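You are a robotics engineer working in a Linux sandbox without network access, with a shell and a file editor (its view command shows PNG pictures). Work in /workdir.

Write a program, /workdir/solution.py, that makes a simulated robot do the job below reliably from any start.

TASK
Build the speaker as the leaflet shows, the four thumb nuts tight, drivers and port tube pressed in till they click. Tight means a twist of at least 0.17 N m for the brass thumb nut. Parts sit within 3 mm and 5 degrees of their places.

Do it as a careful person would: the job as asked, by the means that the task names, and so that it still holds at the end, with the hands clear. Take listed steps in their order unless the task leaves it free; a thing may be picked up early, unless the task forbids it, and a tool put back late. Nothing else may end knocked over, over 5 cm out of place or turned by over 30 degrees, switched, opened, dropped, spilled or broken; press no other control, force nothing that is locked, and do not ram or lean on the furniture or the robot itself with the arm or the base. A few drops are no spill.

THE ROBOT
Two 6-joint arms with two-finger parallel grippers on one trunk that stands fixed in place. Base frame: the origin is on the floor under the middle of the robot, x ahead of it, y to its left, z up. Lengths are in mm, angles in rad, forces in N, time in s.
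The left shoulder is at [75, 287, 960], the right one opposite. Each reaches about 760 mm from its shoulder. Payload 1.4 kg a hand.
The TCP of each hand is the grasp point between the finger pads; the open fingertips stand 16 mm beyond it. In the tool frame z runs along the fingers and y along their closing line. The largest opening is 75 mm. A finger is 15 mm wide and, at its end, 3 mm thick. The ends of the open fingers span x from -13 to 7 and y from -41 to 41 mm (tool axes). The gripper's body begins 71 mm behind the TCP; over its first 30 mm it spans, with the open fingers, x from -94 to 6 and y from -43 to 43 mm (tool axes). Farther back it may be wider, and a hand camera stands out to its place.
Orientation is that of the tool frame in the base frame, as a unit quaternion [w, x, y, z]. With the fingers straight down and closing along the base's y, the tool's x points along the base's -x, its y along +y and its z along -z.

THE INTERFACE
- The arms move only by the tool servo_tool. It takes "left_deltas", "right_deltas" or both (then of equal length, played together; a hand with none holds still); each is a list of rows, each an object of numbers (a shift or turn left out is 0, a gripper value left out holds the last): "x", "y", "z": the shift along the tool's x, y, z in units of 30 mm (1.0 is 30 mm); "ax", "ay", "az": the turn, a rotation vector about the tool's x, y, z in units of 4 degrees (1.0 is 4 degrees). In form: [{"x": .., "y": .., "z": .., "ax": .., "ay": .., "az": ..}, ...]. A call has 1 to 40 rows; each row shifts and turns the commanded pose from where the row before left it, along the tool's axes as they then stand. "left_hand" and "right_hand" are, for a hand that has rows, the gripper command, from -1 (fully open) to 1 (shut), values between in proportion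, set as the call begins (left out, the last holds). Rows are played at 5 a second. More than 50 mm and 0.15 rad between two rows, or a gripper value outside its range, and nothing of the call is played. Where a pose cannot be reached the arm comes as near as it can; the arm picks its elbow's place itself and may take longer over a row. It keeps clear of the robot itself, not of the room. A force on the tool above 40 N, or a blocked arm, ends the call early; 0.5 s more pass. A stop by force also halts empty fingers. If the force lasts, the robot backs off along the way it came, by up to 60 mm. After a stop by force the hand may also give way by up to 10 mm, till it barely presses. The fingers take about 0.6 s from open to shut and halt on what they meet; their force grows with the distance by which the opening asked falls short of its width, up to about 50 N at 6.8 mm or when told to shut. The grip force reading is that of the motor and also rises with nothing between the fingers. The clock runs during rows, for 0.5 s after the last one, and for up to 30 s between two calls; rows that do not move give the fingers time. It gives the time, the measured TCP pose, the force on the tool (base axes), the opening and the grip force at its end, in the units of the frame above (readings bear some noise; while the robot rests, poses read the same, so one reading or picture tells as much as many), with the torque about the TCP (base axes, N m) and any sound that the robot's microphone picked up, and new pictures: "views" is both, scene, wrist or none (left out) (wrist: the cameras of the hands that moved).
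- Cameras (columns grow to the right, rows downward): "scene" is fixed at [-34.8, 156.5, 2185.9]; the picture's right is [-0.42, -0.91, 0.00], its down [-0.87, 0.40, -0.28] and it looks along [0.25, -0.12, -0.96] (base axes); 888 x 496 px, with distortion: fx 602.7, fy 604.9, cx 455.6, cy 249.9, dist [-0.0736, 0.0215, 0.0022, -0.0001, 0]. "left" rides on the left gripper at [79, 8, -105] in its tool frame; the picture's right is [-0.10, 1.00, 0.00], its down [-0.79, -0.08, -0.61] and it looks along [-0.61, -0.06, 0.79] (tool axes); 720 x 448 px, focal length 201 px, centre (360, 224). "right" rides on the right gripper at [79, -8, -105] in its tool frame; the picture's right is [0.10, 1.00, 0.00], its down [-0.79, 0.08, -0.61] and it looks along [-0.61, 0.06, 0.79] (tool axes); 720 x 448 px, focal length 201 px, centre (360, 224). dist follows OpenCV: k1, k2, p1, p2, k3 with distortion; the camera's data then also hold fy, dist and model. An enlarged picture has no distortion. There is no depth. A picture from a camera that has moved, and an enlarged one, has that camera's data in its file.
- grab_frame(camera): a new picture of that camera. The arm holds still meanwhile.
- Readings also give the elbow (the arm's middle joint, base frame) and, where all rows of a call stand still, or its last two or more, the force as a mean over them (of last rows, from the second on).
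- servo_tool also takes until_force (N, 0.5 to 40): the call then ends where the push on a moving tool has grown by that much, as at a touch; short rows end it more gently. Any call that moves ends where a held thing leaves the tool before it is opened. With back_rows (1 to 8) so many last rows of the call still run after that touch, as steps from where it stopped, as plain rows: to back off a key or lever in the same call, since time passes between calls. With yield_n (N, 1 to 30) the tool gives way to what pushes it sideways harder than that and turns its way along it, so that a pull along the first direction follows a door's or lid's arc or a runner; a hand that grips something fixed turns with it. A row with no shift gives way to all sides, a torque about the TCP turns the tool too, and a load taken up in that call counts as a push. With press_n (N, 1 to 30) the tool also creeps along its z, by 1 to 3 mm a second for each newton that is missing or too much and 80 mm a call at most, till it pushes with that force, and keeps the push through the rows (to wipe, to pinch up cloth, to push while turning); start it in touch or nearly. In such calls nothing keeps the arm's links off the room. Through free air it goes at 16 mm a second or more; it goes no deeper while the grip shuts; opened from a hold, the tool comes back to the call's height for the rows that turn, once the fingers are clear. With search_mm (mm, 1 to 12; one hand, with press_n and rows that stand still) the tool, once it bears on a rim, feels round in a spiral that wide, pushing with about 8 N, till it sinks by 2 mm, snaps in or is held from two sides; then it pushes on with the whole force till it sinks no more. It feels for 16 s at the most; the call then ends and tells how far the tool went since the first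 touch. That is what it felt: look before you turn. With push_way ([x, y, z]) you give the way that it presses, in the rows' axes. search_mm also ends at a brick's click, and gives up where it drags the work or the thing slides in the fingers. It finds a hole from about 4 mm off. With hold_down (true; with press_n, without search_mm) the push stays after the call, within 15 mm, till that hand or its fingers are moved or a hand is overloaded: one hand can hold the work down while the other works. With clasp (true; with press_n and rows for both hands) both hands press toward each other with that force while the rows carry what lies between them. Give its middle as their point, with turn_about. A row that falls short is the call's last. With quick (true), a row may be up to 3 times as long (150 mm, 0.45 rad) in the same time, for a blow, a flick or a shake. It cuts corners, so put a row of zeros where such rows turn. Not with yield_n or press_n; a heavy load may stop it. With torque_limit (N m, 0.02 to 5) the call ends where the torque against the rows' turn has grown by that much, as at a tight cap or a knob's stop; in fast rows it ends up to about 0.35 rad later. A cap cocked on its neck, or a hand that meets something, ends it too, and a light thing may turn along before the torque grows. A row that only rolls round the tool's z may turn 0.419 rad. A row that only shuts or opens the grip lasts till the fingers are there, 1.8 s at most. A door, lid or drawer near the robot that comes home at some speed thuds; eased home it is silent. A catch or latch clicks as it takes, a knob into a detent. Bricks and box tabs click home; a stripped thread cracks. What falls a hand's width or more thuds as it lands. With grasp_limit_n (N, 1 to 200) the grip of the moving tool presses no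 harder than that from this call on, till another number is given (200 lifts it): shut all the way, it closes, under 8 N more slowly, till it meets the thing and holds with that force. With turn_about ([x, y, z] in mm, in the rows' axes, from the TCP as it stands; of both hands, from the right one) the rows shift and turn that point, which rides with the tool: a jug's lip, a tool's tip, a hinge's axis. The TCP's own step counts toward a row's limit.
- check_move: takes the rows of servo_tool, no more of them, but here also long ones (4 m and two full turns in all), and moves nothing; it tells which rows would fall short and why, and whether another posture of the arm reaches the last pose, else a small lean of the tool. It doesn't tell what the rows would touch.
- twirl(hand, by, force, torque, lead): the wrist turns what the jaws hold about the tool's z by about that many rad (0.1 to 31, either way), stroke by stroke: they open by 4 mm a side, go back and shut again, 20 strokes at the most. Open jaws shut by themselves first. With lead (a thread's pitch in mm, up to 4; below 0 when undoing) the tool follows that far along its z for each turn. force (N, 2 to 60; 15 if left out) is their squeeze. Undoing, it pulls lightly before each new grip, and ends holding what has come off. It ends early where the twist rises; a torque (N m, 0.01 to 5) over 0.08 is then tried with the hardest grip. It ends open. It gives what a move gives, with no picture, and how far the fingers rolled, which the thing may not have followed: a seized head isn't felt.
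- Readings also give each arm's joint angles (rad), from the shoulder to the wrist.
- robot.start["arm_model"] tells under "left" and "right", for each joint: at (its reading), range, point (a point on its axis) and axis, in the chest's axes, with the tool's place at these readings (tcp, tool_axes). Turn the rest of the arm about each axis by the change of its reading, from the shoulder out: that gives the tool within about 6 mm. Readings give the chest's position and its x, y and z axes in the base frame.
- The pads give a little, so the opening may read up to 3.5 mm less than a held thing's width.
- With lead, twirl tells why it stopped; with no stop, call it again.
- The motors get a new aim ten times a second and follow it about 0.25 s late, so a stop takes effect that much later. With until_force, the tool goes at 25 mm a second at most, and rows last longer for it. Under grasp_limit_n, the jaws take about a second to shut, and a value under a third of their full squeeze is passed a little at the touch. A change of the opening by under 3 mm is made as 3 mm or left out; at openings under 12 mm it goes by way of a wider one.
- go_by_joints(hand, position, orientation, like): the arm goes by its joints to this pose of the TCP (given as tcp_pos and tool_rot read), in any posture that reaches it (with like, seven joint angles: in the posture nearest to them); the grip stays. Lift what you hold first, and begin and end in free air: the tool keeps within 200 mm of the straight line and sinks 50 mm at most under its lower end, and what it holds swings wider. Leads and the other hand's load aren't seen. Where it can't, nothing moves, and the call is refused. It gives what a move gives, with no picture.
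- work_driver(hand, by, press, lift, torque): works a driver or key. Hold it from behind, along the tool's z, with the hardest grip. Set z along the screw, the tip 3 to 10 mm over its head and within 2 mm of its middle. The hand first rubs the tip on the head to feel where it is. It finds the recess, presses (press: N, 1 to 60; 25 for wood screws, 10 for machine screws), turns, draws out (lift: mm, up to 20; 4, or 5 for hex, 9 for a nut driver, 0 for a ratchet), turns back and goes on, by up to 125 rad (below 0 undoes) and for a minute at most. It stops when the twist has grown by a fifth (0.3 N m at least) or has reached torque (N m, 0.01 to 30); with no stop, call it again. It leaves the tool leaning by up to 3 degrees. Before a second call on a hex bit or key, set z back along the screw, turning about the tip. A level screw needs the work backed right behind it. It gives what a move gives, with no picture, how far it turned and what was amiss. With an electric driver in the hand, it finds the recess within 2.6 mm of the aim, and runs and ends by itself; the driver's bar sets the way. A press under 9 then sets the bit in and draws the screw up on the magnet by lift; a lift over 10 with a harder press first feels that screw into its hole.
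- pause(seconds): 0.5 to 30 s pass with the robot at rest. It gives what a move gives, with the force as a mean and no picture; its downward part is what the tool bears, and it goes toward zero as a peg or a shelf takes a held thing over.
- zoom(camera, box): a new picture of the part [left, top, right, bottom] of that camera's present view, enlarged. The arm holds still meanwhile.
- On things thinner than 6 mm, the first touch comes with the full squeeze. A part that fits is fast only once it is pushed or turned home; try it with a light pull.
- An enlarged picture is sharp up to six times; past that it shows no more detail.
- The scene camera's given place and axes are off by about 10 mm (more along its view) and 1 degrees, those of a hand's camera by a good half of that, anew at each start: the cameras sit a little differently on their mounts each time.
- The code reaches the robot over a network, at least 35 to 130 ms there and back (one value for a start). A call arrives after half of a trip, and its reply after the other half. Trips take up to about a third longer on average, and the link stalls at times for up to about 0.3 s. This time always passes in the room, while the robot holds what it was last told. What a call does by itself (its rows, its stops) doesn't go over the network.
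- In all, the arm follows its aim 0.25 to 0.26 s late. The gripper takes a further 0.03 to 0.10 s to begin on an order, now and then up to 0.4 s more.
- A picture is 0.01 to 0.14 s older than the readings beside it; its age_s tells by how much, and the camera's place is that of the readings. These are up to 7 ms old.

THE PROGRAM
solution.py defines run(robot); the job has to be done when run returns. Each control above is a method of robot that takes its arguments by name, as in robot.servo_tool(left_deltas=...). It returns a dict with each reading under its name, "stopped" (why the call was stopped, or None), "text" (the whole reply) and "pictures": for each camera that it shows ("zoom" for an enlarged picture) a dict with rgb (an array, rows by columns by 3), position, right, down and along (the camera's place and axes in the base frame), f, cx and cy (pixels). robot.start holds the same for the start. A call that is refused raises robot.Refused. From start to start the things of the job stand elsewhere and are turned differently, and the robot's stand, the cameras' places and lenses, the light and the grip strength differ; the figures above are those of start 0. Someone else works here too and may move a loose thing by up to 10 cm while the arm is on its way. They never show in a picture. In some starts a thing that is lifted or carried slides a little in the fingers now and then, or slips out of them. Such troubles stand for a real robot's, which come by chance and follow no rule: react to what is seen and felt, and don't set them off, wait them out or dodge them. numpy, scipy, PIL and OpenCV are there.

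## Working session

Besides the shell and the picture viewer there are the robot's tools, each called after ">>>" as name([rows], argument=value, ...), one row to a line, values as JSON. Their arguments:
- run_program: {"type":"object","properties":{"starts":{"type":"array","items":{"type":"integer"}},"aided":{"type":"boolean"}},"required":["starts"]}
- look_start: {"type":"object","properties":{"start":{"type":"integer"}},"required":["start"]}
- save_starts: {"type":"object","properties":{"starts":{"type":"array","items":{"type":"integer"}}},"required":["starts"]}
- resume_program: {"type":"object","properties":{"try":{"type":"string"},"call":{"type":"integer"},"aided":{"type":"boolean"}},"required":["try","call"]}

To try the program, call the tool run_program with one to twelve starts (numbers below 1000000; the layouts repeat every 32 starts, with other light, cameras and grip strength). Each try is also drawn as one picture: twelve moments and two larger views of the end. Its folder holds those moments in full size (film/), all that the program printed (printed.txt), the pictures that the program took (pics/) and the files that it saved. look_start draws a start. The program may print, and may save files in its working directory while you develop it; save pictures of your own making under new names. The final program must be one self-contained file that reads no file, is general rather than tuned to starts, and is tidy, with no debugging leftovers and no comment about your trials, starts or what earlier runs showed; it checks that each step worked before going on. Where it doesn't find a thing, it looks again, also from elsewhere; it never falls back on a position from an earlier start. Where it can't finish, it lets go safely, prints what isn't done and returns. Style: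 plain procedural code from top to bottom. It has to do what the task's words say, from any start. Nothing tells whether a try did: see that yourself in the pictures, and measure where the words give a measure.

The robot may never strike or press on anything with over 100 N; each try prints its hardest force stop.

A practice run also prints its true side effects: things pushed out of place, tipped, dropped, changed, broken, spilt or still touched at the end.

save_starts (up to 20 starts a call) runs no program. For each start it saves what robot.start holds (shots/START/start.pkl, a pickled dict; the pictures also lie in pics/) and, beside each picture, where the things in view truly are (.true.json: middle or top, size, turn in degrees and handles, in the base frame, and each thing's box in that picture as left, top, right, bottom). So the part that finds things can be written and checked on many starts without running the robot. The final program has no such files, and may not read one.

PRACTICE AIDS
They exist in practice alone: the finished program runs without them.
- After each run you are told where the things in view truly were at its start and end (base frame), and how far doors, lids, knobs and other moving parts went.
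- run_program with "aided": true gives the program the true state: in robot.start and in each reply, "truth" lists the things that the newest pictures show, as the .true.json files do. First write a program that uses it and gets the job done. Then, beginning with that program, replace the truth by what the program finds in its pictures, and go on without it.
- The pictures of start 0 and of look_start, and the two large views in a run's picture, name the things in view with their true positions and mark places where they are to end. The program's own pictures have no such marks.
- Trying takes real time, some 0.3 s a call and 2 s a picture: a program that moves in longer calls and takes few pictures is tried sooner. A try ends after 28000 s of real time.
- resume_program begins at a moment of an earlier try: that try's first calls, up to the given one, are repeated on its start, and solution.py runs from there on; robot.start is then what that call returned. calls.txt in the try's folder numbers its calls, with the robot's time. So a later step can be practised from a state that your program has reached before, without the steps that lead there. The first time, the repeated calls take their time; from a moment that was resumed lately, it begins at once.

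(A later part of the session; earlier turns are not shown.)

```bash
cd /workdir && cat src/d_kinds.py src/e_moving.py
```

```text
# ---------------------------------------------------------------- the things of the job

def define(name, solids, edges, **more):
    """edges(eye, up) gives the edge points to look for, by shade, in the thing's own frame."""
    points = skin(solids, 7.0)
    centre = (points.min(0) + points.max(0)) / 2
    size = np.linalg.norm(points - centre, axis=1).max()
    return Record(name=name, solids=solids, planes=planes_of(solids), edges=edges, points=points, middle=centre, size=size, **more)


def middle(thing):
    return apply(thing.pose, thing.kind.middle)


def turns(count):
    return spin('z', np.arange(count) * 360 / count)


def resting(solids, *ways):
    """Poses on a plane at height 0. A way of resting is a tilt about y, and the number of headings to try."""
    corners = np.vstack(solids)
    poses = []
    for tilt, headings in ways:
        tipped = apply(spin('y', tilt), corners)
        centre = (tipped.min(0) + tipped.max(0)) / 2
        poses.append(product(turns(headings), shift(-centre[0], -centre[1], -tipped[:, 2].min()), spin('y', tilt)))
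    return np.vstack(poses)


def pinches(span, depth, lines, leans=np.arange(-21, 43, 7)):
    """Grips that close to a span along the y of each line, with the fingertips that deep past it."""
    return span, product(lines, spin('y', 180 - leans), shift(z=depth - 16))


def mirrored(solid, *signs):
    return [solid * (x, y, 1) for x, y in signs]


ENDS, SIDES, CORNERS = [(1, 1), (-1, 1)], [(1, 1), (1, -1)], [(1, 1), (-1, -1), (1, -1), (-1, 1)]
EITHER_WAY = spin('z', [0, -5, 5, 180, 175, 185])
UNIQUE, BOX, ROUND, ALL_ROUND = turns(1), product(turns(2), spin('x', [0, 180])), turns(24), np.arange(-180, 180, 7.5)
BOARD_TOP, RIM = TABLE + 8, TABLE + 85

# A parts board has its origin on its green surface.
BOARD_RIM = mirrored(block(-160, 160, 134, 140, -8, 4), *SIDES) + mirrored(block(154, 160, -140, 140, -8, 4), *ENDS)


def board_edges(eye, up):
    inner = np.vstack([rectangle(154, 134, z, 5.0) for z in (0, 4)])
    faces_eye = np.cross(inner[:, 3:], eye - inner[:, :3])[:, 2] > 0
    return [('green', inner[faces_eye == (inner[:, 2] == 0)]), ('wood', outline(block(-160, 160, -140, 140, -8, 4), eye, 5.0))]


BOARD = define('parts board', BOARD_RIM + [block(-160, 160, -140, 140, -8, 0)], board_edges)

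# The cabinet has its origin in the middle of its rim; x runs from the terminals to the port.
STUDS, STUD_TOP = [(124 * x, 40 * y) for x, y in CORNERS], 24.0
PEGS, SLOT = [(-64, -18), (-26, 18)], -2.0
RIBS = [block(x - 1.4, x + 1.4, -29, 29, -70, -60) for x in (-112, -76, 32, 68)]
SLOT_POSTS = [post + (SLOT, 0, 0) for post in mirrored(block(5.25, 11.2, 36, 43, -70, -4), *CORNERS)]
RED_TERMINAL = block(-156, -140, 5, 19, -58, -44)
CABINET_SOLIDS = (mirrored(block(-140, 140, 43, 55, -85, 0), *SIDES) + mirrored(block(128, 140, -55, 55, -85, 0), *ENDS)
                  + mirrored(block(114, 128, 30, 43, -70, 0), *CORNERS) + SLOT_POSTS + RIBS + mirrored(RED_TERMINAL, *SIDES)
                  + [block(x - 3, x + 3, y - 3, y + 3, 0, STUD_TOP) for x, y in STUDS] + [block(-140, 140, -55, 55, -85, -70)])


def cabinet_edges(eye, up):
    half = [(114, -43), (114, -30), (128, -30), (128, 30), (114, 30), (114, 43)]
    inner = loop([(x * side, y * side, 0) for side in (1, -1) for x, y in half], 4.0)
    faces_eye = np.cross(inner[:, 3:], eye - inner[:, :3])[:, 2] > 8
    light = [inner[faces_eye & (np.abs(inner[:, 0] - SLOT) > 14)] - (0, 0, 69.5, 0, 0, 0)]
    for x in (rib[:, 0].mean() for rib in RIBS):
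        side = np.sign(eye[0] - x)
        if abs(eye[0] - x) > 35:
            face = loop([(x + 1.35 * side, y * side, z) for y, z in ((-28, -60.3), (28, -60.3), (28, -69.5), (-28, -69.5))])
            light.append(face[face[:, 5] == 0])
    tops = np.vstack([rectangle(2.95, 3.5, 0, 2.0) + (*post[:, :2].mean(0), -4, 0, 0, 0) for post in SLOT_POSTS])
    light.append(tops[np.abs(tops[:, 1]) < 42.5])
    return [('wood', rectangle(140, 55, 0, 4.0)), ('wood', flip(inner)), ('light', np.vstack(light)), ('red', outline(RED_TERMINAL, eye, 3.0))]


CABINET = define('cabinet', CABINET_SOLIDS, cabinet_edges, colour='wood', rests=product(EITHER_WAY, shift(z=85)), symmetry=UNIQUE,
                 grips=[pinches(19, 14, product(shift(SLOT, 0, -14), turns(2), shift(y=45.5), turns(2), shift(4)))], stages=product(turns(24), shift(z=85)))

# The crossover has its origin on top of its plate.
CROSSOVER_SOLIDS = [drum(11.9, 0, 25.8), block(-27, 27, -26, 26, -2, 0), drum(5.25, 0, 15, -17.8, 17.1), block(12, 24, -23.2, -15.4, 0, 8)]


def crossover_edges(eye, up):
    holes = np.vstack([flip(ring(2.6, 0, 19 * side, 18 * side, 12)) for side in (1, -1)])
    return [('orange', joint_outline(CROSSOVER, eye)), ('orange', holes), ('lemon', outline(CROSSOVER_SOLIDS[2], eye)),
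            ('white', outline(CROSSOVER_SOLIDS[3][1::2], eye))]


CROSSOVER = define('crossover', CROSSOVER_SOLIDS, crossover_edges, colour='orange', rests=product(turns(24), shift(z=6)), symmetry=UNIQUE,
                   grips=[pinches(24, 4, product(shift(z=17), turns(2), spin('z', np.arange(-90, 11, 10))))], stages=product(turns(12), shift(z=6)))

PAD_SOLID = rounded(15, 27, 20, 4)


def pad_edges(eye, up):
    axis = np.argmax(np.abs(up))
    top = PAD_SOLID[PAD_SOLID[:, axis] * np.sign(up[axis]) > PAD_SOLID[:, axis].max() - 1.8]
    return [('grey', outline(PAD_SOLID, eye)), ('light', outline(top, eye, 3.0))]


PAD = define('damping pad', [PAD_SOLID], pad_edges, colour='light', rests=resting([PAD_SOLID], (0, 24))[:12], symmetry=BOX,
             grips=[pinches(30, 4, product(shift(0, [-14, 0, 14], 15), spin('z', 90))), pinches(54, 4, shift(z=16)), pinches(54, -2, UNIQUE, ALL_ROUND)],
             stages=resting([PAD_SOLID], (0, 12))[:6])

BRACE_SOLID = rounded(42, 4.5, 34, 1.2)


def brace_edges(eye, up):
    side = np.sign(eye[1])
    window = ring(20, 4.5) @ np.kron(np.eye(2), spin('x', -90 * side)[:3, :3]).T
    ends = [edges[np.abs(edges[:, 4]) > 0.9] for edges in (outline(BRACE_SOLID, eye, 0.5), rectangle(41.65, 3.5, 33.65, 0.5))]
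    return [('timber', np.vstack([outline(BRACE_SOLID, eye, 3.0), *ends, flip(window) if abs(eye[1]) > 25 else window[:0]]))]


BRACE_HOLDER = shift(-30, 85) @ spin('z', 90)
BRACE = define('window brace', [BRACE_SOLID], brace_edges, colour='wood', rests=resting([BRACE_SOLID], (0, 24))[:12], symmetry=BOX,
               grips=[pinches(9, 7, shift(3, 0, 26))], stages=resting([BRACE_SOLID], (0, 12))[:6])

# The baffle has its origin on its white top face.
WOOFER_HOLES, TWEETER_HOLE, PORT_HOLE = (-82.0, 32.0), -25.0, 92.4
BAFFLE_SOLID = rounded(140, 55, 6, 2.5) - (0, 0, 6)
BAFFLE_HOLES = np.vstack([ring(24.4, 0, x) for x in WOOFER_HOLES] + [ring(16.5, 0, TWEETER_HOLE, 0, 36), ring(15.4, 0, PORT_HOLE, 0, 36)]
                         + [ring(3.3, 0, x, y, 12) for x, y in STUDS])


def baffle_edges(eye, up):
    return [('white', rectangle(139.2, 54.2, -0.3, 4.0)), ('white', flip(BAFFLE_HOLES))]


BAFFLE = define('baffle', [BAFFLE_SOLID], baffle_edges, colour='white', rests=product(EITHER_WAY, shift(z=26)), symmetry=UNIQUE,
                grips=[pinches(17, 4, product(shift(-0.5, 0, -6.5), spin('z', [90, -90])))], stages=product(turns(24), shift(z=12)))

# The round parts have their origin in the middle of their top face.
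NUT_SOLIDS = [lathe((11.2, 0), (11.95, -0.75), (11.95, -9.2), (11.2, -10)), drum(7, -15, -10)]
WOOFER_SOLIDS = [lathe((28, 0), (29, -1), (29, -9)), lathe((23.5, -9), (23.5, -14), (16, -30)), lathe((17, -30), (17, -40), (16, -41))]
TWEETER_SOLIDS = [lathe((20.3, 0), (21, -0.7), (21, -8.8)), drum(15.5, -27, -9)]
TUBE_SOLIDS = [lathe((17.9, 0), (18.9, -1), (18.9, -9.1)), lathe((14.25, -9), (14.25, -52.7), (12.9, -54))]


def nut_edges(eye, up):
    return [('yellow', joint_outline(NUT, eye, 1.5)), ('light', np.vstack([flip(ring(3.3, 0, count=16)), ring(3.3, -15, count=16)]))]


def woofer_edges(eye, up):
    return [('dark', outline(WOOFER_SOLIDS[0], eye)), ('dark', outline(WOOFER_SOLIDS[2], eye)), ('yellow', ring(19.2, -2.5))]


def tweeter_edges(eye, up):
    return [('dark', outline(TWEETER_SOLIDS[0], eye, 1.5))]


def tube_edges(eye, up):
    return [('red', joint_outline(TUBE, eye, 1.5))]


def round_kind(name, solids, edges, colour, depth, rests, stages):
    """A round part is held by its widest ring, that far below its top face."""
    grips = [pinches(2 * solids[0][:, 0].max(), 4, shift(z=-depth), ALL_ROUND)]
    return define(name, solids, edges, colour=colour, rests=resting(solids, *rests), symmetry=ROUND, grips=grips, stages=resting(solids, *stages))


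NUT = round_kind('thumb nut', NUT_SOLIDS, nut_edges, 'yellow', 5, [(0, 1), (32, 8), (90, 12), (180, 1)], [(0, 1), (20, 8), (90, 8)])
WOOFER = round_kind('woofer', WOOFER_SOLIDS, woofer_edges, 'yellow', 3, [(0, 1)], [(0, 1)])
TWEETER = round_kind('tweeter', TWEETER_SOLIDS, tweeter_edges, 'dark', 3, [(0, 1)], [(0, 1)])
TUBE = round_kind('port tube', TUBE_SOLIDS, tube_edges, 'red', 4, [(85, 24), (0, 1), (180, 1)], [(0, 1), (85, 12)])

# What stands round the job: the robot's chest, and the leaflet, whose origin is in the middle of its foot.
CHEST = define('chest', [block(60, 165, -430, 430, TABLE, 900)], None)
SHEET = apply(spin('y', 27), block(0, 2, -210, 210, 0, 297))
LEAFLET = define('leaflet', [block(x, 150, -212, 212, 0, 2 * x + 20) for x in range(0, 130, 10)], lambda eye, up: [('white', outline(SHEET, eye, 6.0))])
LEAFLET.planes = planes_of([SHEET])


def leaflet_step(kind, places, engages, within, rests=0.0, gape=10.0, force=200, slack=4.0):
    """A step of the leaflet. The places are in the cabinet's frame. On its way down the part engages between two heights
    over its place, lined up within so many mm; it is let go at the height where it rests, the jaws parting by the gape."""
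    return Record(kind=kind, places=places, engages=engages, within=within, rests=rests, gape=gape, force=force, slack=slack)


STEPS = {step.kind: step for step in [
    leaflet_step(CROSSOVER, [shift(-45, 0, -67.5)], (13, 13), 0.8, gape=8),
    leaflet_step(PAD, [shift(x, 0, -50) for x in (-94, 50)], (10, 10), 1.0, rests=4, gape=4, force=8, slack=2.5),
    leaflet_step(BRACE, [shift(SLOT, 0, -36) @ spin('z', 90)], (70, 66), 0.7),
    leaflet_step(BAFFLE, [shift(z=12)], (24, 24), 1.0, gape=8),
    leaflet_step(NUT, [shift(x, y, 32.5) for x, y in STUDS], (6.5, 6.5), 0.9),
    leaflet_step(WOOFER, [shift(x, 0, 21) for x in WOOFER_HOLES], (32, 8), 1.3, rests=3, gape=8),
    leaflet_step(TWEETER, [shift(TWEETER_HOLE, 0, 21)], (18, 16), 1.0, rests=3, gape=8),
    leaflet_step(TUBE, [shift(PORT_HOLE, 0, 21)], (45, 42), 1.2, rests=3, gape=8)]}


# ---------------------------------------------------------------- moving

MAP_CORNER, MAP_SIZE = np.array([60, -760]), np.array([860, 1520])
SWING = np.array([0.45, 0.0, 0.0, 0.0, -0.5, 0.6])
PARKED = {'left': np.array([-45.0, -25, 110, 72, 0, 0]), 'right': np.array([55.0, -25, 110, 72, 0, 0])}


def call(name, **arguments):
    try:
        reply = getattr(cell.robot, name)(**arguments)
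    except cell.robot.Refused as refusal:
        raise Trouble(f'{name} was refused: {refusal}') from None
    if reply.get('time_s') is not None:
        cell.readings.update(reply)
    cell.sounds += str(reply.get('heard') or '')
    return reply


def read_tool(hand):
    axes = Rotation.from_quat(np.roll(cell.readings[hand + '_tool_rot'], -1)).as_matrix()
    return frame(cell.readings[hand + '_tcp_pos'], axes)


def tool(hand):
    return true_tool(hand, cell.flaws[hand], read_tool(hand))


def width(hand):
    return cell.readings[hand + '_width']


def stance(x, y, z, yaw=0.0, tilt=0.0):
    """The tool pointing down, its fingertips tilted away from its camera's side."""
    return shift(x, y, z) @ spin('z', yaw) @ spin('y', 180 - np.asarray(tilt))


def height_map(things, margin):
    """The height of whatever lies within the margin of each square millimetre."""
    solids = [apply(thing.pose, solid) for thing in things for solid in thing.kind.solids]
    heights = np.full(MAP_SIZE, TABLE, 'float32')
    for solid in sorted(solids, key=lambda corners: corners[:, 2].max()):
        outline = cv2.convexHull(np.round(solid[:, :2] - MAP_CORNER)[:, ::-1].astype('int32'))
        cv2.fillConvexPoly(heights, outline, float(solid[:, 2].max()))
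    return cv2.dilate(heights, cv2.getStructuringElement(cv2.MORPH_ELLIPSE, (2 * margin + 1,) * 2))


def headroom(heights, poses, points):
    """How far points that ride on these poses could be lowered before they touch."""
    room = []
    for some in np.array_split(np.float32(poses), 1 + len(poses) // 300):
        placed = np.float32(points) @ some[:, :3, :3].transpose(0, 2, 1) + some[:, None, :3, 3]
        x, y = (np.clip(placed[..., k] - (MAP_CORNER[k] - 0.5), 0, MAP_SIZE[k] - 1).astype('int32') for k in (0, 1))
        room.append((placed[..., 2] - heights[x, y]).min(1))
    return np.concatenate(room)


def standing(*left_out):
    return [thing for thing in cell.things if thing is not cell.held and thing not in left_out]


def aims_for(hand, way, extra=0.0):
    """The commands that bring the tool to these poses, given how far the soft joints lagged last."""
    joints = joints_for(hand, np.asarray(way)) + cell.lags[hand] + extra
    return FEET[hand] @ links(np.clip(joints, JOINT_LOW - (0, 0, 10, 0, 0, 0), JOINT_HIGH))[-1]


def servo(hand, aims, pace=30.0, opening=None, rest=1, **options):
    """Play the way through these commanded poses, at most that many mm a row. Tells whether the torque limit ended it."""
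    rows, last = [], cell.aims[hand]
    for aim in aims:
        distance, angle = gap(last, aim)
        count = int(max(distance / pace, angle / min(pace / 2, 24 if 'quick' in options else 8))) + 1
        step = twist_between(last, aim) / count
        for k in range(count):
            back = nudge(last, step * k)[:3, :3].T
            values = np.r_[back @ step[:3] / 30, np.degrees(back @ step[3:]) / 4]
            rows.append(dict(zip(('x', 'y', 'z', 'ax', 'ay', 'az'), values.tolist())))
        last = aim
    rows += [{'x': 0.0}] * rest
    if opening is not None:
        options[hand + '_hand'] = float(np.clip(1 - opening / 37.5, -1, 1))
    for first in range(0, len(rows), 40):
        stopped = call('servo_tool', **{hand + '_deltas': rows[first:first + 40]}, **options)['stopped']
        if stopped:
            cell.aims[hand] = read_tool(hand)
            if 'torque_limit' in options:
                return True
            raise Trouble(stopped)
    cell.aims[hand] = last
    return False


def renew_aim(hand):
    """A stop leaves the commanded pose unknown by some mm; in free air, set it outright."""
    aim = cell.aims[hand]
    call('go_by_joints', hand=hand, position=aim[:3, 3].tolist(), like=list(cell.readings[hand + '_joint angles']),
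         orientation=np.roll(Rotation.from_matrix(aim[:3, :3]).as_quat(), 1).tolist())


def grip(hand, opening, force=200):
    servo(hand, [], opening=opening, rest=2 if force > 50 else 5, grasp_limit_n=force)


def note_lag(hand, trust=1.0):
    aim, read = (solve_joints(inv(FEET[hand]) @ pose) for pose in (cell.aims[hand], read_tool(hand)))
    cell.lags[hand] += trust * (aim - read - cell.lags[hand])


def push(hand, *way, pace=5.0, **options):
    return servo(hand, aims_for(hand, way), pace, **options)


def come_down(hand, goal, drop, way=(), pace=12.0, **options):
    """Come to a pose from above and from one side, so that each joint's play is taken up the same way every time."""
    down = shift(z=[drop, drop - 1, 7, 4.5, 2.5, 1, 0]) @ goal
    aims = aims_for(hand, [*way, down[0], *down])
    aims[-8] = aims_for(hand, down[0], SWING)
    servo(hand, aims, pace, **options)


def settle(hand, goal, way=(), pace=15.0, trust=0.6, **options):
    """Come to a pose in free air, and learn the joints' lag there."""
    come_down(hand, goal, 11, way, pace, **options)
    note_lag(hand, trust)


def park(hand):
    travel(hand, tool_for(hand, PARKED[hand]))


def travel(hand, goal, opening=None):
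    """Go to a pose by way of the joints, over everything that stands in between."""
    if cell.active != hand:
        park(cell.active)
    cell.active = hand
    start, end = joints_for(hand, tool(hand)), joints_for(hand, goal)
    way = tool_for(hand, np.linspace(start, end, int(np.abs((end - start) / (1, 1, 1, 1.5, 1.5, 1.7)).max() / 4.2) + 2))
    points = hand_points(max(width(hand), opening or 0))
    if cell.held:
        points = np.vstack([points, apply(cell.in_hand, cell.held.kind.points)])
    needed = way[:, 2, 3] + np.maximum(18 - headroom(height_map(standing(), 14), way, points), 0)
    apart = np.abs(np.subtract.outer(*[np.arange(len(way))] * 2))
    way[:, 2, 3] = (needed - 25 * np.maximum(apart - 1, 0)).max(1)
    way = way if way[-1, 2, 3] > goal[2, 3] + 11 else way[:-1]
    settle(hand, goal, way, 32.0 if cell.held else 45.0, 1.0, opening=opening)
```

```bash
cd /workdir && cat src/f_seeing.py src/g_survey.py
```

```text
# ---------------------------------------------------------------- pictures and edge fitting
# A shade mixes the logarithms of red, green and blue, in one or more ways. Going along an edge, it is higher on the left.

SHADES = {'wood': [(1.5, 0, -1.0)], 'light': [(0.33, 0.34, 0.33)], 'dark': [(-0.33, -0.34, -0.33)], 'green': [(-1.0, 1.5, -0.5)],
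          'white': [(0, 0.3, 0.7)], 'orange': [(1.2, -0.7, -0.5)], 'yellow': [(0.3, 0.4, -0.7)], 'red': [(0.9, -0.9, 0)],
          'lemon': [(-0.3, 1.0, -0.7)], 'grey': [(0.1, -1.0, 1.0), (0.2, 0.2, 0.2), (-0.2, -0.2, -0.2)],
          'timber': [(1.2, 0, -1.2), (0.25, 0.25, 0.25), (-0.25, -0.25, -0.25)]}
PICTURE = np.array([720, 448])


def to_pixels(view, points):
    local = apply(inv(view.pose), points)
    return local[..., :2] / np.maximum(local[..., 2:], 1.0) * view.f + view.centre


def on_plane(view, pixels, z):
    rays = np.c_[(pixels - view.centre) / view.f, np.ones(len(pixels))] @ view.pose[:3, :3].T
    return view.pose[:3, 3] + rays * (z - view.pose[2, 3]) / np.minimum(rays[:, 2:], -0.02)


def camera_of(picture):
    return frame(picture['position'], np.c_[picture['right'], picture['down'], picture['along']])


def make_view(hand, picture, opening):
    colours = np.float32(picture['rgb']) + 12
    view = SimpleNamespace(hand=hand, opening=opening, told=camera_of(picture), f=picture['f'], centre=np.array([picture['cx'], picture['cy']]),
                           log=np.log(colours), smooth=cv2.GaussianBlur(colours, (0, 0), 0.9), shades={})
    locate_view(view)
    return view


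def locate_view(view):
    """Give a view its true pose, and mask what the hand hides."""
    flaws = cell.flaws[view.hand]
    view.pose = true_mount(view.hand, flaws)
    hidden = np.zeros(PICTURE[::-1], 'uint8')
    for solid in fingers(view.opening) + [block(-96, 10, -52, 52, -85, -59)]:
        cv2.fillConvexPoly(hidden, cv2.convexHull(to_pixels(view, solid).astype('int32')), 1)
    view.free = 1 - cv2.dilate(hidden, np.ones((2 * int(2.5 + view.f / 250) + 1,) * 2))
    view.pose = true_camera(view.hand, flaws, view.told)


def shade(view, name, blur=1):
    if (name, blur) not in view.shades:
        view.shades[name, blur] = np.atleast_3d(cv2.GaussianBlur(view.log @ np.float32(SHADES[name]).T, (0, 0), blur))
    return view.shades[name, blur]


def lookup(image, pixels):
    x, y = (np.clip(pixels[..., k], 0, PICTURE[k] - 1).astype('int32') for k in (0, 1))
    return image[y, x]


def in_sight(view, pixels):
    return ((pixels > 3) & (pixels < PICTURE - 3)).all(-1) & (lookup(view.free, pixels) > 0)


def unhidden(points, eye, things):
    """Which of the points can be seen from the eye past these things."""
    seen = np.ones(len(points), bool)
    for thing in things:
        enter, leave = crossings(apply(inv(thing.pose), points), apply(inv(thing.pose), eye), thing.kind.planes, 0.5)
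        seen &= (np.maximum(enter, 0) > np.minimum(leave, 1)).all(1)
    return seen


def visible_edges(view, kind, pose, screens):
    """A thing's edge points that this view should show, by shade, in the thing's frame."""
    eye = view.pose[:3, 3]
    groups = kind.edges(apply(inv(pose), eye), pose[2, :3])
    points = apply(pose, np.vstack([edges[:, :3] for _, edges in groups]))
    seen = in_sight(view, to_pixels(view, points))
    ray = apply(pose, kind.middle) - eye
    near = [thing for thing in screens
            if np.linalg.norm(np.cross(unit(ray), middle(thing) - eye)) < kind.size + thing.kind.size]
    seen[seen] = unhidden(points[seen], eye, near + [SimpleNamespace(kind=kind, pose=pose)])
    ends = np.cumsum([len(edges) for _, edges in groups])
    return [(name, edges[keep]) for (name, edges), keep in zip(groups, np.split(seen, ends)) if keep.any()]


def edge_pixels(view, pose, edges):
    points = apply(pose, edges[:, :3])
    pixels = to_pixels(view, points)
    along = unit(to_pixels(view, points + 0.2 * edges[:, 3:] @ pose[:3, :3].T) - pixels)
    return points, pixels, np.c_[-along[:, 1], along[:, 0]]


def match_edges(view, pose, groups, reach):
    """Rows of: the edge point, the pixel at which its edge was found, the edge's normal, and its strength."""
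    steps = np.arange(-reach - 1.5, reach + 1.6, 0.5)
    found = [np.zeros((0, 8))]
    for name, edges in groups:
        _, pixels, normals = edge_pixels(view, pose, edges)
        across = pixels[:, None] + steps[:, None] * normals[:, None]
        colours = cv2.remap(view.smooth, np.float32(across - 0.5), None, cv2.INTER_LINEAR, borderMode=cv2.BORDER_REPLICATE)
        profile = colours / colours.mean(1, keepdims=True) @ np.transpose(SHADES[name])
        drop = (profile[:, :-4] - profile[:, 4:]).max(-1) * in_sight(view, across[:, 2:-2])
        appeal = np.minimum(drop, 0.15 + 0.2 * drop) * np.exp(-0.5 * (steps[2:-2] / reach) ** 2)
        best = np.argmax(appeal[:, 1:-1], 1) + 1
        before, peak, after = (drop[np.arange(len(best)), best + k] for k in (-1, 0, 1))
        offset = steps[best + 2] + 0.5 * np.clip(0.5 * (before - after) / np.minimum(before - 2 * peak + after, -1e-9), -1, 1)
        found.append(np.c_[edges[:, :3], pixels + offset[:, None] * normals, normals, np.clip(peak / 0.08, 0, 1)])
    return np.vstack(found)


def fit(views, kind, start, prior, spread, screens=(), reaches=(8, 5, 3, 2), axes=np.eye(3)):
    """Bring a thing's edges onto those in the pictures. The spread (mm, degrees, along the axes) holds the pose near the prior."""
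    pose, root = start, np.kron(np.eye(2), axes) / np.r_[spread[:3], np.radians(spread[3:])]
    firm = root @ root.T
    grains = [max(1.0, 0.3 * view.f / np.linalg.norm(start[:3, 3] - view.pose[:3, 3])) for view in views]
    for turn, reach in enumerate(reaches):
        if turn in (0, len(reaches) - 2):
            groups = [visible_edges(view, kind, pose, screens) for view in views]
        matches = [match_edges(view, pose, group, reach * grain) for view, group, grain in zip(views, groups, grains)]
        strength = np.concatenate([found[:, 7] for found in matches])
        for _ in range(4):
            misses, slopes = [], []
            for view, found, grain in zip(views, matches, grains):
                points, normals = apply(pose, found[:, :3]), found[:, 5:7]
                local = apply(inv(view.pose), points)
                pull = np.c_[normals, -(normals * local[:, :2]).sum(1) / local[:, 2]] * view.f / local[:, 2:] @ view.pose[:3, :3].T
                misses.append(((found[:, 3:5] - to_pixels(view, points)) * normals).sum(1) / grain)
                slopes.append(np.c_[pull, np.cross(points - pose[:3, 3], pull)] / grain)
            miss, slope = np.concatenate(misses), np.vstack(slopes)
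            weight = strength / (1 + (miss / (0.3 * reach)) ** 2) ** 2 / 2
            info = slope.T * weight @ slope
            pose = nudge(pose, np.linalg.solve(info + firm, slope.T * weight @ miss + firm @ twist_between(pose, prior)))
    good = strength * np.exp(-(miss / 1.2) ** 4)
    return SimpleNamespace(pose=pose, info=info, count=good.sum(), share=good.sum() / (len(good) + 12))


def search(views, kind, guesses, span, screens=(), keep=3):
    """Shift each guess over the table's plane; return the poses whose edges agree best with the pictures."""
    grid = np.mgrid[-1:1:21j, -1:1:21j, 0:1].reshape(3, -1).T * span
    ranked = []
    for pose in guesses:
        score, count = np.zeros(len(grid)), 8
        for view in views:
            blur = int(np.clip(round(span / 14 * view.f / np.linalg.norm(pose[:3, 3] - view.pose[:3, 3])), 1, 9))
            for name, edges in visible_edges(view, kind, pose, screens):
                points, _, normals = edge_pixels(view, pose, edges[::2 + len(edges) // 40])
                pixels = to_pixels(view, points + grid[:, None])
                inner, outer = pixels - blur * normals, pixels + blur * normals
                drop = (lookup(shade(view, name, blur), inner) - lookup(shade(view, name, blur), outer)).max(-1)
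                score += (np.clip(drop, -0.2, 0.2) * in_sight(view, inner) * in_sight(view, outer)).sum(1)
                count += len(points)
        ranked.append((score.max() / count, shift(*grid[score.argmax()]) @ pose))
    return [pose for _, pose in sorted(ranked, key=lambda entry: -entry[0])[:keep]]


# ---------------------------------------------------------------- finding things

# Viewpoints of the right hand (x, y, z, yaw, tilt); the left hand's are their mirror images.
VIEWPOINTS = [(300, -230, 1005, 0, 8), (330, -60, 990, -20, 5), (440, -130, 975, 85, 12), (490, -200, 945, 0, 15),
              (430, -260, 965, -75, 8), (400, -350, 965, 25, 15)]
FINGERTIPS = np.array([6.0, 0.0, 16.0])


def snap(hand, box=(0, 0, *PICTURE)):
    picture = call('zoom', camera=hand, box=[float(side) for side in box])['pictures']['zoom']
    return make_view(hand, picture, width(hand))


def new_thing(kind, pose):
    """A thing gets a place, which is its pose in the cabinet's frame, once it is part of the speaker."""
    thing = Record(kind=kind, pose=pose, place=None, done=False)
    cell.things.append(thing)
    return thing


def screens(*left_out):
    """The things that may hide another."""
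    return [thing for thing in cell.things if thing not in left_out and thing.kind not in (BOARD, CHEST)]


def find_fingertips(view):
    """Where the middle between the fingertips lies in the camera's frame."""
    view = SimpleNamespace(**{**vars(view), 'pose': cell.mounts[view.hand], 'free': np.ones_like(view.free)})
    tips = define('fingertips', [block(-9, 0, -9, 9, 90, 99)], lambda eye, up: [('dark', fingertip_edges(view.opening))])
    guesses = search([view], tips, [shift(*view.pose[:3, 2] * depth) for depth in range(-24, 25, 4)], 14)
    best = max((fit([view], tips, guess, guess, [9, 9, 9, 0.05, 0.05, 0.6]) for guess in guesses), key=lambda found: found.count)
    return apply(inv(view.pose) @ best.pose, FINGERTIPS), best.share


def weigh(info):
    """The matrix that turns a sighting's pose error into standard deviations."""
    floor = np.diag(np.r_[0.5, 0.5, 0.5, 0.0015, 0.0015, 0.0015] ** 2)
    values, vectors = np.linalg.eigh(info @ np.linalg.inv(np.eye(6) + floor @ info))
    return np.sqrt(np.maximum(values, 0))[:, None] * vectors.T


def sighting(view, thing, found):
    return SimpleNamespace(view=view, thing=thing, seen=inv(view.pose) @ found.pose, axes=view.pose[:3, :3], weights=weigh(found.info))


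def calibrate(sightings, views):
    """Find the arms' flaws, and the landmarks' places on the table, that explain all sightings."""
    marks = [thing for thing in cell.things if any(s.thing is thing for s in sightings)]
    which = np.array([[thing is s.thing for thing in marks].index(True) for s in sightings])
    hands = np.array([s.view.hand for s in sightings])
    told, seen, weights = (np.array(values) for values in zip(*[(s.view.told, s.seen, s.weights) for s in sightings]))
    places = np.array([thing.pose for thing in marks])

    def unpack(x):
        flaws = dict(zip(HANDS, FLAWS_USUAL + FLAWS_SPREAD * x[:42].reshape(2, 21)))
        dx, dy, turn = x[42:].reshape(-1, 3).T
        return flaws, shift(dx, dy) @ places @ spin('z', turn)

    def misses(x):
        flaws, poses = unpack(x)
        cameras, tips = told.copy(), []
        for hand in set(hands):
            cameras[hands == hand] = true_camera(hand, flaws[hand], told[hands == hand])
            tips.append((apply(inv(true_mount(hand, flaws[hand])), FINGERTIPS) - cell.fingertips[hand]) / 0.2)
        errors = (weights @ twist_between(poses[which], cameras @ seen)[..., None])[..., 0]
        errors /= (1 + (errors ** 2).sum(1, keepdims=True) / 20) ** 0.35
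        return np.r_[errors.ravel(), np.ravel(tips), x[:42]]

    start = np.r_[((np.array([cell.flaws[hand] for hand in HANDS]) - FLAWS_USUAL) / FLAWS_SPREAD).ravel(), np.zeros(3 * len(marks))]
    cell.flaws, poses = unpack(least_squares(misses, start, max_nfev=25, ftol=1e-4).x)
    for thing, pose in zip(marks, poses):
        thing.pose = pose
    for view in views:
        locate_view(view)


def sight(view, thing, span, tilt):
    """A sighting of a landmark that may be off by that many mm and degrees, or None."""
    others = screens(thing)
    guesses = search([view], thing.kind, thing.pose @ spin('z', np.array([-1, 0, 1]) * tilt), span, others, 2)
    reaches = (span / 3, span / 5, 8, 5, 3, 2) if span > 24 else (5, 3, 2)
    fits = [fit([view], thing.kind, guess, guess, [span] * 3 + [tilt] * 3, others, reaches) for guess in guesses]
    best = max(fits, key=lambda found: found.count)
    return sighting(view, thing, best) if best.count > 50 and best.share > 0.4 else None


def table_grid(z, step=4):
    return np.stack(np.broadcast_arrays(*np.mgrid[170:800:step, -680:680:step], z), -1).astype(float)


def guess_board(view):
    """Where the board on the camera's own side lies, going by the front part of its green surface."""
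    grid = table_grid(BOARD_TOP)
    pixels = to_pixels(view, grid)
    usable = in_sight(view, pixels) & (grid[..., 1] * FEET[view.hand][1, 3] > 0)
    green = lookup(shade(view, 'green'), pixels)[..., 0]
    patch = np.float32(usable & (green > np.percentile(green[usable], 95) - 0.17))
    cover = cv2.blur(patch, (67, 20), borderType=cv2.BORDER_CONSTANT)
    score = cover - np.pad(cover, ((20, 0), (0, 0)))[:-20]
    return shift(*grid[np.unravel_index(score.argmax(), score.shape)] + (114, 0, 0))


def support(x, y):
    """The height of the surface under a place."""
    on_board = any((np.abs(apply(inv(board.pose), (x, y, 0))[:2]) < (160, 140)).all() for board in cell.boards)
    return BOARD_TOP if on_board else TABLE


def likely_places(views, kind, near, radius):
    """Free places at which most views show a patch of this kind's shape and colour, the likeliest first."""
    shape = apply(kind.rests[0], kind.points)
    grid = table_grid(TABLE + shape[:, 2].max())
    left, right = (board.pose[:3, 3] for board in cell.boards)
    within = ((grid[..., :2] > (cell.table_front + 10, right[1] - 250)) & (grid[..., :2] < (right[0] + 280, left[1] + 250))).all(-1)
    plans = []
    for view in views:
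        pixels = to_pixels(view, grid)
        steep = unit(view.pose[:3, 3] - grid)[..., 2] > 0.55
        plan = np.ma.masked_array(lookup(shade(view, kind.colour), pixels)[..., 0], ~(in_sight(view, pixels) & within & steep))
        plans.append(plan - np.ma.median(plan))
    plan = np.maximum(np.float32(np.ma.median(np.ma.stack(plans), 0).filled(0)), -0.25)
    half = int(kind.size / 4) + 6
    headings = np.arange(0, 180, 7.5) if kind.size > 100 else np.zeros(1)
    scores = []
    for turn in headings:
        outer = apply(spin('z', turn), shape) if kind.size > 100 else ring(0.5 * kind.size + 3, 0)
        inner = cv2.fillConvexPoly(np.zeros((2 * half + 1,) * 2, 'float32'), cv2.convexHull(np.int32(outer[:, 1::-1] / 4 + half + 0.5)), 1)
        around = cv2.dilate(inner, np.ones((11, 11))) - cv2.dilate(inner, np.ones((3, 3)))
        scores.append(cv2.filter2D(plan, -1, inner / inner.sum() - around / around.sum(), borderType=cv2.BORDER_CONSTANT))
    score, turn = np.max(scores, 0), headings[np.argmax(scores, 0)]
    taken = height_map(standing(), 4)[tuple((grid[..., :2] - MAP_CORNER).astype(int).transpose(2, 0, 1))] > BOARD_TOP + 5
    peaks = (score == ndimage.maximum_filter(score, half)) & within & ~taken
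    peaks &= np.linalg.norm(grid[..., :2] - near[:2], axis=-1) < radius
    order = np.argsort(-score[peaks])[:12]
    return shift(*grid[peaks][order].T) @ spin('z', turn[peaks][order])


def best_views(views, point, count):
    usable = [view for view in views if in_sight(view, to_pixels(view, point + block(-12, 12, -12, 12, 0, 0))).all()
              and unhidden(point[None], view.pose[:3, 3], screens())[0]]
    return sorted(usable, key=lambda view: np.linalg.norm((view.pose[:3, 3] - point) * (1.5, 1.5, 1)) / view.f)[:count]


def recognise(views, kind, place, span, others):
    """The best fit of a kind of thing, resting in any of its ways near a place."""
    guesses = shift(z=support(*place[:2, 3]) - place[2, 3]) @ place @ kind.rests
    fits = [fit(views, kind, guess, guess, [15, 15, 5, 8, 8, 15], others) for guess in search(views, kind, guesses, span, others, 4)]
    return max(fits, key=lambda found: found.share)


def refit(views, thing, span, spread, axes=np.eye(3)):
    """The best fit of a thing near where it is thought to be."""
    others = screens(thing)
    turn = [0] if thing.kind.symmetry is ROUND or span < 4 else [-spread[5] / 2, 0, spread[5] / 2]
    guesses = [thing.pose, *search(views, thing.kind, thing.pose @ spin('z', turn), span, others, 1)]
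    fits = [fit(views, thing.kind, guess, thing.pose, spread, others, axes=axes) for guess in guesses]
    return max(fits, key=lambda found: found.count)


def find(views, kind, near, radius):
    """The pose of a thing of this kind that is not known yet, or None."""
    best = None
    for place in likely_places(views, kind, near, radius):
        close = best_views(views, place[:3, 3], 3)
        found = close and recognise(close, kind, place, min(0.4 * kind.size + 4, 24), screens())
        if found and found.share > (best.share if best else 0.58):
            best = found
            if found.share > 0.7:
                break
    return best and best.pose


def sight_all(views, things, span, tilt):
    return [seen for view in views for thing in things if (seen := sight(view, thing, span, tilt))]


def find_leaflet(views):
    """The leaflet stands behind the boards."""
    behind = np.mean([board.pose[0, 3] for board in cell.boards]) + 205
    near = best_views(views, np.array([behind + 20, 50, TABLE + 40]), 5)
    guesses = product(shift(behind, np.arange(-200, 301, 100), TABLE), spin('z', [-8, -4, 0, 4, 8]))
    fits = [fit(near, LEAFLET, guess, guess, [40, 40, 3, 1, 1, 8], screens(), (20, 12, 8, 5, 3, 2))
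            for guess in search(near, LEAFLET, guesses, 60, screens(), 4)]
    return max(fits, key=lambda found: found.count)


def learn_arms(views):
    """Find the boards, the cabinet and the baffle, and calibrate both arms on them."""
    own = {hand: [view for view in views if view.hand == hand] for hand in HANDS}
    cell.boards = [new_thing(BOARD, guess_board(own[hand][0])) for hand in HANDS]
    sightings = []
    for number, pair in enumerate(zip(*own.values())):
        for view, board in zip(pair, cell.boards):
            sightings += sight_all([view], [board], 36 if number else 60, 3 if number else 6)
        calibrate(sightings, views)
    for hand, board in zip(HANDS, cell.boards[::-1]):
        sightings += sight_all(own[hand][:2], [board], 60, 3)
    calibrate(sightings, views)
    cell.table_front = min(board.pose[0, 3] for board in cell.boards) - 205
    left, right = (board.pose[:3, 3] for board in cell.boards)
    for kind, near, z in ((CABINET, (left + right) / 2, RIM), (BAFFLE, left, BOARD_TOP + 26)):
        pose = find(views, kind, near, 260)
        if pose is None:
            raise Trouble(f'the {kind.name} was not found')
        new_thing(kind, level(pose, z))
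    for span in (20, 8):
        sightings = sight_all(views, cell.things[-4:], span, 1)
        calibrate(sightings, views)
    cell.cabinet, cell.speaker_known = cell.things[-2], True
    cell.cabinet.place = np.eye(4)


def look_round(hand, aside=0.0):
    """Take wide pictures of the table from all of a hand's viewpoints, shifted that far toward the middle."""
    side = -np.sign(FEET[hand][1, 3])
    views = []
    for x, y, z, yaw, tilt in VIEWPOINTS:
        travel(hand, stance(x - aside / 2, side * (y + aside), z, side * yaw, tilt), 0 if hand in cell.fingertips else None)
        if hand not in cell.fingertips:
            cell.fingertips[hand], _ = find_fingertips(snap(hand, (270, 160, 450, 272)))
            cell.flaws[hand][15:18] = FINGERTIPS - apply(cell.mounts[hand], cell.fingertips[hand])
            grip(hand, 0)
        views.append(snap(hand))
    return views


def parts(kind):
    return [thing for thing in cell.things if thing.kind is kind]


def loose(kind):
    return [thing for thing in parts(kind) if thing.place is None]


def missing():
    return [kind for kind, step in STEPS.items() for _ in range(len(step.places) - len(parts(kind)))]


def forget(thing):
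    cell.things.remove(thing)
    cell.last_seen[thing.kind] = middle(thing)


def landmark():
    """The part of the speaker that shows best where it stands."""
    return next((thing for thing in parts(BAFFLE) if thing.place is not None), cell.cabinet)


def put_speaker(pose):
    """Note the pose of the speaker's landmark, and so of all its parts."""
    origin = pose @ inv(landmark().place)
    for thing in cell.things:
        if thing.place is not None:
            thing.pose = origin @ thing.place


def views_of(views, thing):
    top = apply(thing.pose, thing.kind.points)[:, 2].max()
    return best_views(views, np.r_[middle(thing)[:2], top + 2], 3)


def find_speaker(views):
    """Look for the speaker where it stood, then all round there. Tells whether it was found."""
    mark = landmark()
    close = views_of(views, mark)
    others = [thing for thing in screens() if thing.place is None]
    for turns, span in (([0], 12), (np.arange(-90, 91, 6), 110)):
        guesses = search(close, mark.kind, mark.pose @ spin('z', turns), span, others, 6) if close else []
        for guess in guesses:
            found = fit(close, mark.kind, guess, guess, [15, 15, 2, 0.5, 0.5, 8], others, (14, 8, 5, 3, 2))
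            if found.share > 0.55:
                put_speaker(found.pose)
                return True
    return False


def take_stock(views):
    """Forget the loose parts that are not where they were, and look for all that are missing."""
    for thing in [thing for kind in STEPS for thing in loose(kind)]:
        close = [view for view in views_of(views, thing) if np.linalg.norm(view.pose[:3, 3] - middle(thing)) < 400]
        if close and refit(close, thing, 6, [5, 5, 3, 3, 3, 5]).share < 0.4:
            forget(thing)
    for kind in missing():
        pose = find(views, kind, cell.last_seen[kind], 340)
        if pose is not None:
            new_thing(kind, pose)


def look_again(enough, near):
    """Look from more and more places, beginning with the hand that is nearer to a point, until enough is known."""
    hands = sorted(HANDS, key=lambda hand: np.linalg.norm(FEET[hand][:3, 3] - near))
    views = [snap(cell.active)]
    for hand, aside in [(None, 0)] + [(hand, aside) for aside in (30, -25) for hand in hands]:
        views += look_round(hand, aside) if hand else []
        cell.speaker_known = find_speaker(views) or cell.speaker_known
        take_stock(views)
        if cell.speaker_known and enough():
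            return True
    return False


def start_up(robot):
    cell.robot, cell.readings, cell.sounds = robot, dict(robot.start), ''
    cell.lenses = {hand: robot.start['pictures'][hand] for hand in HANDS}
    cell.mounts = {hand: inv(read_tool(hand)) @ camera_of(cell.lenses[hand]) for hand in HANDS}
    cell.flaws = {hand: FLAWS_USUAL.copy() for hand in HANDS}
    cell.aims = {hand: read_tool(hand) for hand in HANDS}
    cell.lags = {hand: np.zeros(6) for hand in HANDS}
    cell.things, cell.fingertips, cell.held, cell.active = [], {}, None, 'right'
    new_thing(CHEST, np.eye(4))


def find_everything(views):
    learn_arms(views)
    new_thing(LEAFLET, find_leaflet(views).pose)
    left, right = (board.pose[:3, 3] for board in cell.boards)
    cell.last_seen = {kind: right if kind.symmetry is ROUND else left for kind in STEPS}
    holder = cell.boards[0].pose @ BRACE_HOLDER
    found = recognise(best_views(views, holder[:3, 3], 3), BRACE, holder, 15, screens())
    if found.share > 0.55:
        new_thing(BRACE, found.pose)
    take_stock(views)


def survey():
    for aside in (0, 30, -25):
        try:
            find_everything(look_round('left', aside) + look_round('right', aside))
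            break
        except Trouble as trouble:
            print(f'{trouble}; looking again')
            del cell.things[1:]
    else:
        raise Defeat('the work place was not recognised')
    if missing():
        look_again(lambda: not missing(), cell.last_seen[missing()[0]])
```

```bash
cd /workdir && cat src/h_planning.py src/i_handling.py
```

```text
# ---------------------------------------------------------------- planning

HOVER = 50.0
GAPE = 14.0
DETOUR = 0.45
NUT_OPENING = 38.0


def clearance_maps(*left_out):
    return [(worth, height_map(standing(*left_out), margin)) for worth, margin in ((0.4, 1), (0.75, 4), (1.0, 8))]


def comfort(hand, tools, opening=None, maps=(), least=0.5):
    """From 1 down to 0: how well the hand can come straight down to these poses."""
    merit = np.zeros(len(tools))
    which = np.flatnonzero((tools[:, 2, 2] < -0.62) & (np.abs(tools[:, 2, 1]) < 0.36))
    joints = np.minimum(leeway(hand, tools[which]), leeway(hand, shift(z=HOVER) @ tools[which]))
    which, joints = which[joints > 0], joints[joints > 0]
    clear = which
    merit[which] = 0.0 if maps else 1.0
    for worth, heights in maps:
        clear = clear[headroom(heights, tools[clear], hand_points(opening)) > least]
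        merit[clear] = worth
    tilt = np.degrees(np.arccos(np.clip(-tools[which, 2, 2], -1, 1)))
    merit[which] *= (1 - np.exp(-joints / 7)) * (1 - np.maximum(tilt - 8, 0) / 100 - np.abs(tools[which, 2, 1]))
    return merit


def holds(kind):
    """Every way to hold a kind of thing: the hand, the span and the tool's pose in the thing's frame."""
    return [(hand, span, grasp) for hand in HANDS for span, grasps in kind.grips for grasp in grasps]


def comforts(kind, poses, gape, maps=(), least=0.5):
    """The comfort of each hold (last axis) on a thing at these poses (first axis) in each of its symmetries."""
    shape = len(poses), len(kind.symmetry), -1
    return np.concatenate([comfort(hand, product(poses, kind.symmetry, grasps), span + gape, maps, least).reshape(shape)
                           for hand in HANDS for span, grasps in kind.grips], -1)


def free_poses(thing, step, margin):
    """Poses in which a thing can be set down between the boards or on the right one."""
    left, right = (board.pose[:3, 3] for board in cell.boards)
    spots = [shift(x, y, support(x, y)) for x in np.arange(cell.table_front + 45, right[0] + 120, step)
             for y in np.arange(right[1] - 100, left[1] - 160, step)]
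    poses = product(spots, thing.kind.stages)
    corners = apply(poses, np.vstack(thing.kind.solids)[::3])
    on_table = corners[..., 0].min(1) > cell.table_front + 12
    poses = poses[on_table]
    return poses[headroom(height_map(standing(thing), margin), poses, thing.kind.points) > -2]


def plan_move(thing, goals, gape, worth=1.0):
    """The first move on a thing's best way to one of the goals, with stops on the table to change the hold."""
    kind, maps = thing.kind, clearance_maps(thing)
    for take_gape, least in ((GAPE, 0.5), (8, 0.5), (5, -6)):
        take = comforts(kind, thing.pose[None], take_gape, maps, least)[0]
        if take.max() > 0.2:
            break
    put = comforts(kind, goals, gape, maps) * np.reshape(worth, (-1, 1, 1))
    places, last = goals, len(goals)
    if (take.max(0) * put.max((0, 1))).max() < DETOUR * 0.7:
        stops = free_poses(thing, 45, 12)
        stops = stops[::1 + len(stops) // 250]
        there = comforts(kind, stops, GAPE, maps)
        onward = put.max((0, 1))
        for _ in range(3):
            via = there * DETOUR * (there * onward).max((1, 2), keepdims=True, initial=0)
            onward = np.maximum(onward, via.max((0, 1), initial=0))
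        places, put = np.vstack([goals, stops]), np.vstack([put, via])
    merit = take.max(0) * put
    place, turn, hold = np.unravel_index(merit.argmax(), merit.shape)
    hand, span, grasp = holds(kind)[hold]
    return SimpleNamespace(hand=hand, span=span, grasp=grasp, relabel=kind.symmetry[take[:, hold].argmax()], merit=merit.max(),
                           opening=min(span + take_gape, 75), goal=places[place] @ kind.symmetry[turn], final=place < last)


def plan_cabinet():
    """The cabinet's next move to where all of the job is in good reach, or None if it may stay."""
    cabinet = cell.cabinet
    places = np.vstack([cabinet.pose[None], free_poses(cabinet, 15, 7)])
    studs = apply(places, np.c_[STUDS, np.zeros(4)])
    far = np.min([np.linalg.norm((studs - foot[:3, 3])[..., :2], axis=-1) for foot in FEET.values()], 0).max(1)
    worth = np.clip((560 - far) / 120, 0.02, 1) * np.clip((studs[..., 0].min(1) - 225) / 50, 0.02, 1)
    for thing in cell.things:
        if thing.kind in (BAFFLE, BRACE):
            take = comforts(thing.kind, thing.pose[None], GAPE).max(1)
            worth *= (take * comforts(thing.kind, places @ STEPS[thing.kind].places[0], GAPE).max(1)).max(1) / max(take.max(), 0.01)
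    if worth[0] > 0.6 * worth.max():
        return None
    best = np.argsort(-worth)[:200]
    return plan_move(cabinet, places[best], GAPE, (worth[best] / worth.max()) ** 2)


def plan_stop(hand):
    """The best pose in which to set the held thing down as it is held now."""
    thing = cell.held
    stops = product(np.vstack([cell.taken_from[None], free_poses(thing, 45, 12)]), thing.kind.symmetry)
    merit = comfort(hand, stops @ inv(cell.in_hand), width(hand) + 10, clearance_maps())
    merit *= np.exp(-np.linalg.norm(stops[:, :2, 3] - cell.taken_from[:2, 3], axis=1) / 300)
    return stops[merit.argmax()]


def plan_arc(nut):
    """The hand that can turn a nut farthest in one stroke, and its holds on the nut along that stroke."""
    heights = height_map(standing(nut), 3)
    arcs = []
    for lean in (0, 10, 20, 30):
        grasps = product(shift(z=-5), spin('z', np.arange(0, -720, -7.5)), spin('y', 180 - lean), shift(z=-12))
        tools = nut.pose @ grasps
        clear = headroom(heights, tools, hand_points(NUT_OPENING)) > 2
        for hand in HANDS:
            room = np.minimum(leeway(hand, tools), leeway(hand, shift(z=25) @ tools))
            runs, count = ndimage.label(clear & (room > 4))
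            arcs += [(np.minimum(room, 15)[runs == run].sum() * (1 - lean / 60), hand, grasps[runs == run])
                     for run in range(1, count + 1) if np.sum(runs == run) > 5]
    if not arcs:
        raise Trouble('a thumb nut is out of reach')
    return max(arcs, key=lambda arc: arc[0])[1:]


# ---------------------------------------------------------------- looking closely, taking and setting down

def look(hand, thing, margin=8.0):
    """An enlarged picture of a thing and what lies round it."""
    lens = cell.lenses[hand]
    mount = true_mount(hand, cell.flaws[hand])
    if cell.held:
        cell.held.pose = tool(hand) @ cell.in_hand
    points = apply(thing.pose, np.vstack(thing.kind.solids))
    wide = SimpleNamespace(pose=tool(hand) @ mount, f=lens['f'], centre=np.array([lens['cx'], lens['cy']]))
    pixels = np.clip(to_pixels(wide, np.vstack([points + offset for offset in block(*[-margin, margin] * 2, 0, 0)])), 0, PICTURE)
    size = PICTURE * np.clip((np.ptp(pixels, axis=0) / PICTURE).max(), 1 / 6, 1)
    corner = np.clip((pixels.min(0) + pixels.max(0) - size) / 2, 0, PICTURE - size)
    view = snap(hand, (*corner, *(corner + size)))
    view.tool = view.pose @ inv(mount)
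    if cell.held:
        cell.held.pose = view.tool @ cell.in_hand
    return view


def check_speaker(hand, span=3):
    """Look at the speaker and correct the poses of all its parts."""
    mark = landmark()
    found = refit([look(hand, mark)], mark, span, [span, span, 1.5, 0.4, 0.4, span / 2])
    if found.share < 0.5:
        cell.speaker_known = False
        raise Trouble('the speaker is not where it was')
    put_speaker(found.pose)


def check(hand, thing):
    """Look at a loose part and correct its pose."""
    view = look(hand, thing, 14)
    found = refit([view], thing, 12, [8, 8, 3, 6, 6, 8])
    if found.share < 0.5:
        forget(thing)
        raise Trouble(f'the {thing.kind.name} is not where it was')
    upright = level(found.pose, support(*found.pose[:2, 3]) + thing.kind.rests[0][2, 3])
    if np.all(np.less(gap(found.pose, upright), 5)):
        found = fit([view], thing.kind, found.pose, upright, [8, 8, 1, 0.4, 0.4, 6], screens(thing), (8, 5, 3, 2))
    thing.pose = found.pose


def holding(hand):
    return -5 < width(hand) - cell.span < 7 and cell.readings[hand + '_grasp_force'] > 2


def check_hold(hand):
    """Look at the held part and correct its pose in the hand."""
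    if not holding(hand):
        raise Trouble(f'the {cell.held.kind.name} is not in the hand')
    view = look(hand, cell.held, 12)
    for span, spread in ((3, [2, 0.5, 2, 1.5, 3, 1.5]), (9, [8, 0.8, 8, 2, 15, 2])):
        found = refit([view], cell.held, span, spread, view.tool[:3, :3])
        if found.share > 0.5:
            cell.held.pose, cell.in_hand = found.pose, inv(view.tool) @ found.pose
            return
    raise Trouble(f'the {cell.held.kind.name} is not held as planned')


def take(thing, plan, force=200):
    hand = plan.hand
    grasp = plan.relabel @ plan.grasp
    planned = thing.pose @ grasp
    travel(hand, shift(z=HOVER) @ planned, opening=plan.opening)
    if thing is cell.cabinet:
        check_speaker(hand, 12)
    else:
        check(hand, thing)
    goal = thing.pose @ grasp
    if np.any(np.greater(gap(goal, planned), (15, 15))):
        raise Trouble(f'the {thing.kind.name} has moved')
    come_down(hand, goal, HOVER - 8, pace=9)
    if gap(tool(hand), goal)[0] > 6:
        raise Trouble(f'something is in the way at the {thing.kind.name}')
    grip(hand, 0, force)
    thing.pose = thing.pose @ plan.relabel
    cell.held, cell.span, cell.taken_from, cell.in_hand = thing, plan.span, thing.pose, inv(tool(hand)) @ thing.pose
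    cell.in_hand[1, 3] = inv(plan.grasp)[1, 3]
    if not holding(hand):
        raise Trouble(f'the {thing.kind.name} was missed')
    push(hand, shift(z=HOVER) @ goal, pace=12)
    note_lag(hand)


def let_go(hand, gape, rise=HOVER):
    """Take the strain off the arm, part the jaws and go up."""
    here = tool(hand)
    cell.lags[hand] *= 0
    push(hand, here)
    thing, cell.held = cell.held, None
    thing.pose = here @ cell.in_hand
    grip(hand, min(cell.span + gape, 75))
    push(hand, shift(z=8) @ here, shift(z=rise) @ here, pace=12)


def set_down(hand, pose):
    """Put the held thing on the table or a board."""
    thing = cell.held
    travel(hand, shift(z=25) @ pose @ inv(cell.in_hand))
    if thing is not cell.cabinet:
        check_hold(hand)
    push(hand, shift(z=6) @ pose @ inv(cell.in_hand))
    cell.lags[hand] *= 0
    push(hand, shift(z=-3) @ pose @ inv(cell.in_hand), pace=3)
    let_go(hand, 10)
    if thing is cell.cabinet:
        put_speaker(pose)
        check_speaker(hand, 15)
    else:
        found = recognise([look(hand, thing, 25)], thing.kind, level(shift(*middle(thing)) @ spin('z', heading(pose)), TABLE), 14, screens(thing))
        thing.pose = found.pose if found.share > 0.5 else thing.pose


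def get_clear():
    """After trouble: put down what is still held, free the fingers and go up."""
    hand = cell.active
    if cell.held and holding(hand):
        push(hand, shift(z=HOVER + 25) @ tool(hand), pace=10)
        renew_aim(hand)
        return set_down(hand, plan_stop(hand))
    if cell.held is cell.cabinet:
        put_speaker(level(tool(hand) @ cell.in_hand, RIM))
        cell.speaker_known = False
    elif cell.held:
        cell.held.pose = tool(hand) @ cell.in_hand
        forget(cell.held)
    cell.held = None
    cell.lags[hand] *= 0
    if cell.readings[hand + '_grasp_force'] > 2:
        grip(hand, min(width(hand) + 10, 75))
    push(hand, shift(z=max(900 - tool(hand)[2, 3], 10)) @ tool(hand), pace=12)
    renew_aim(hand)
```

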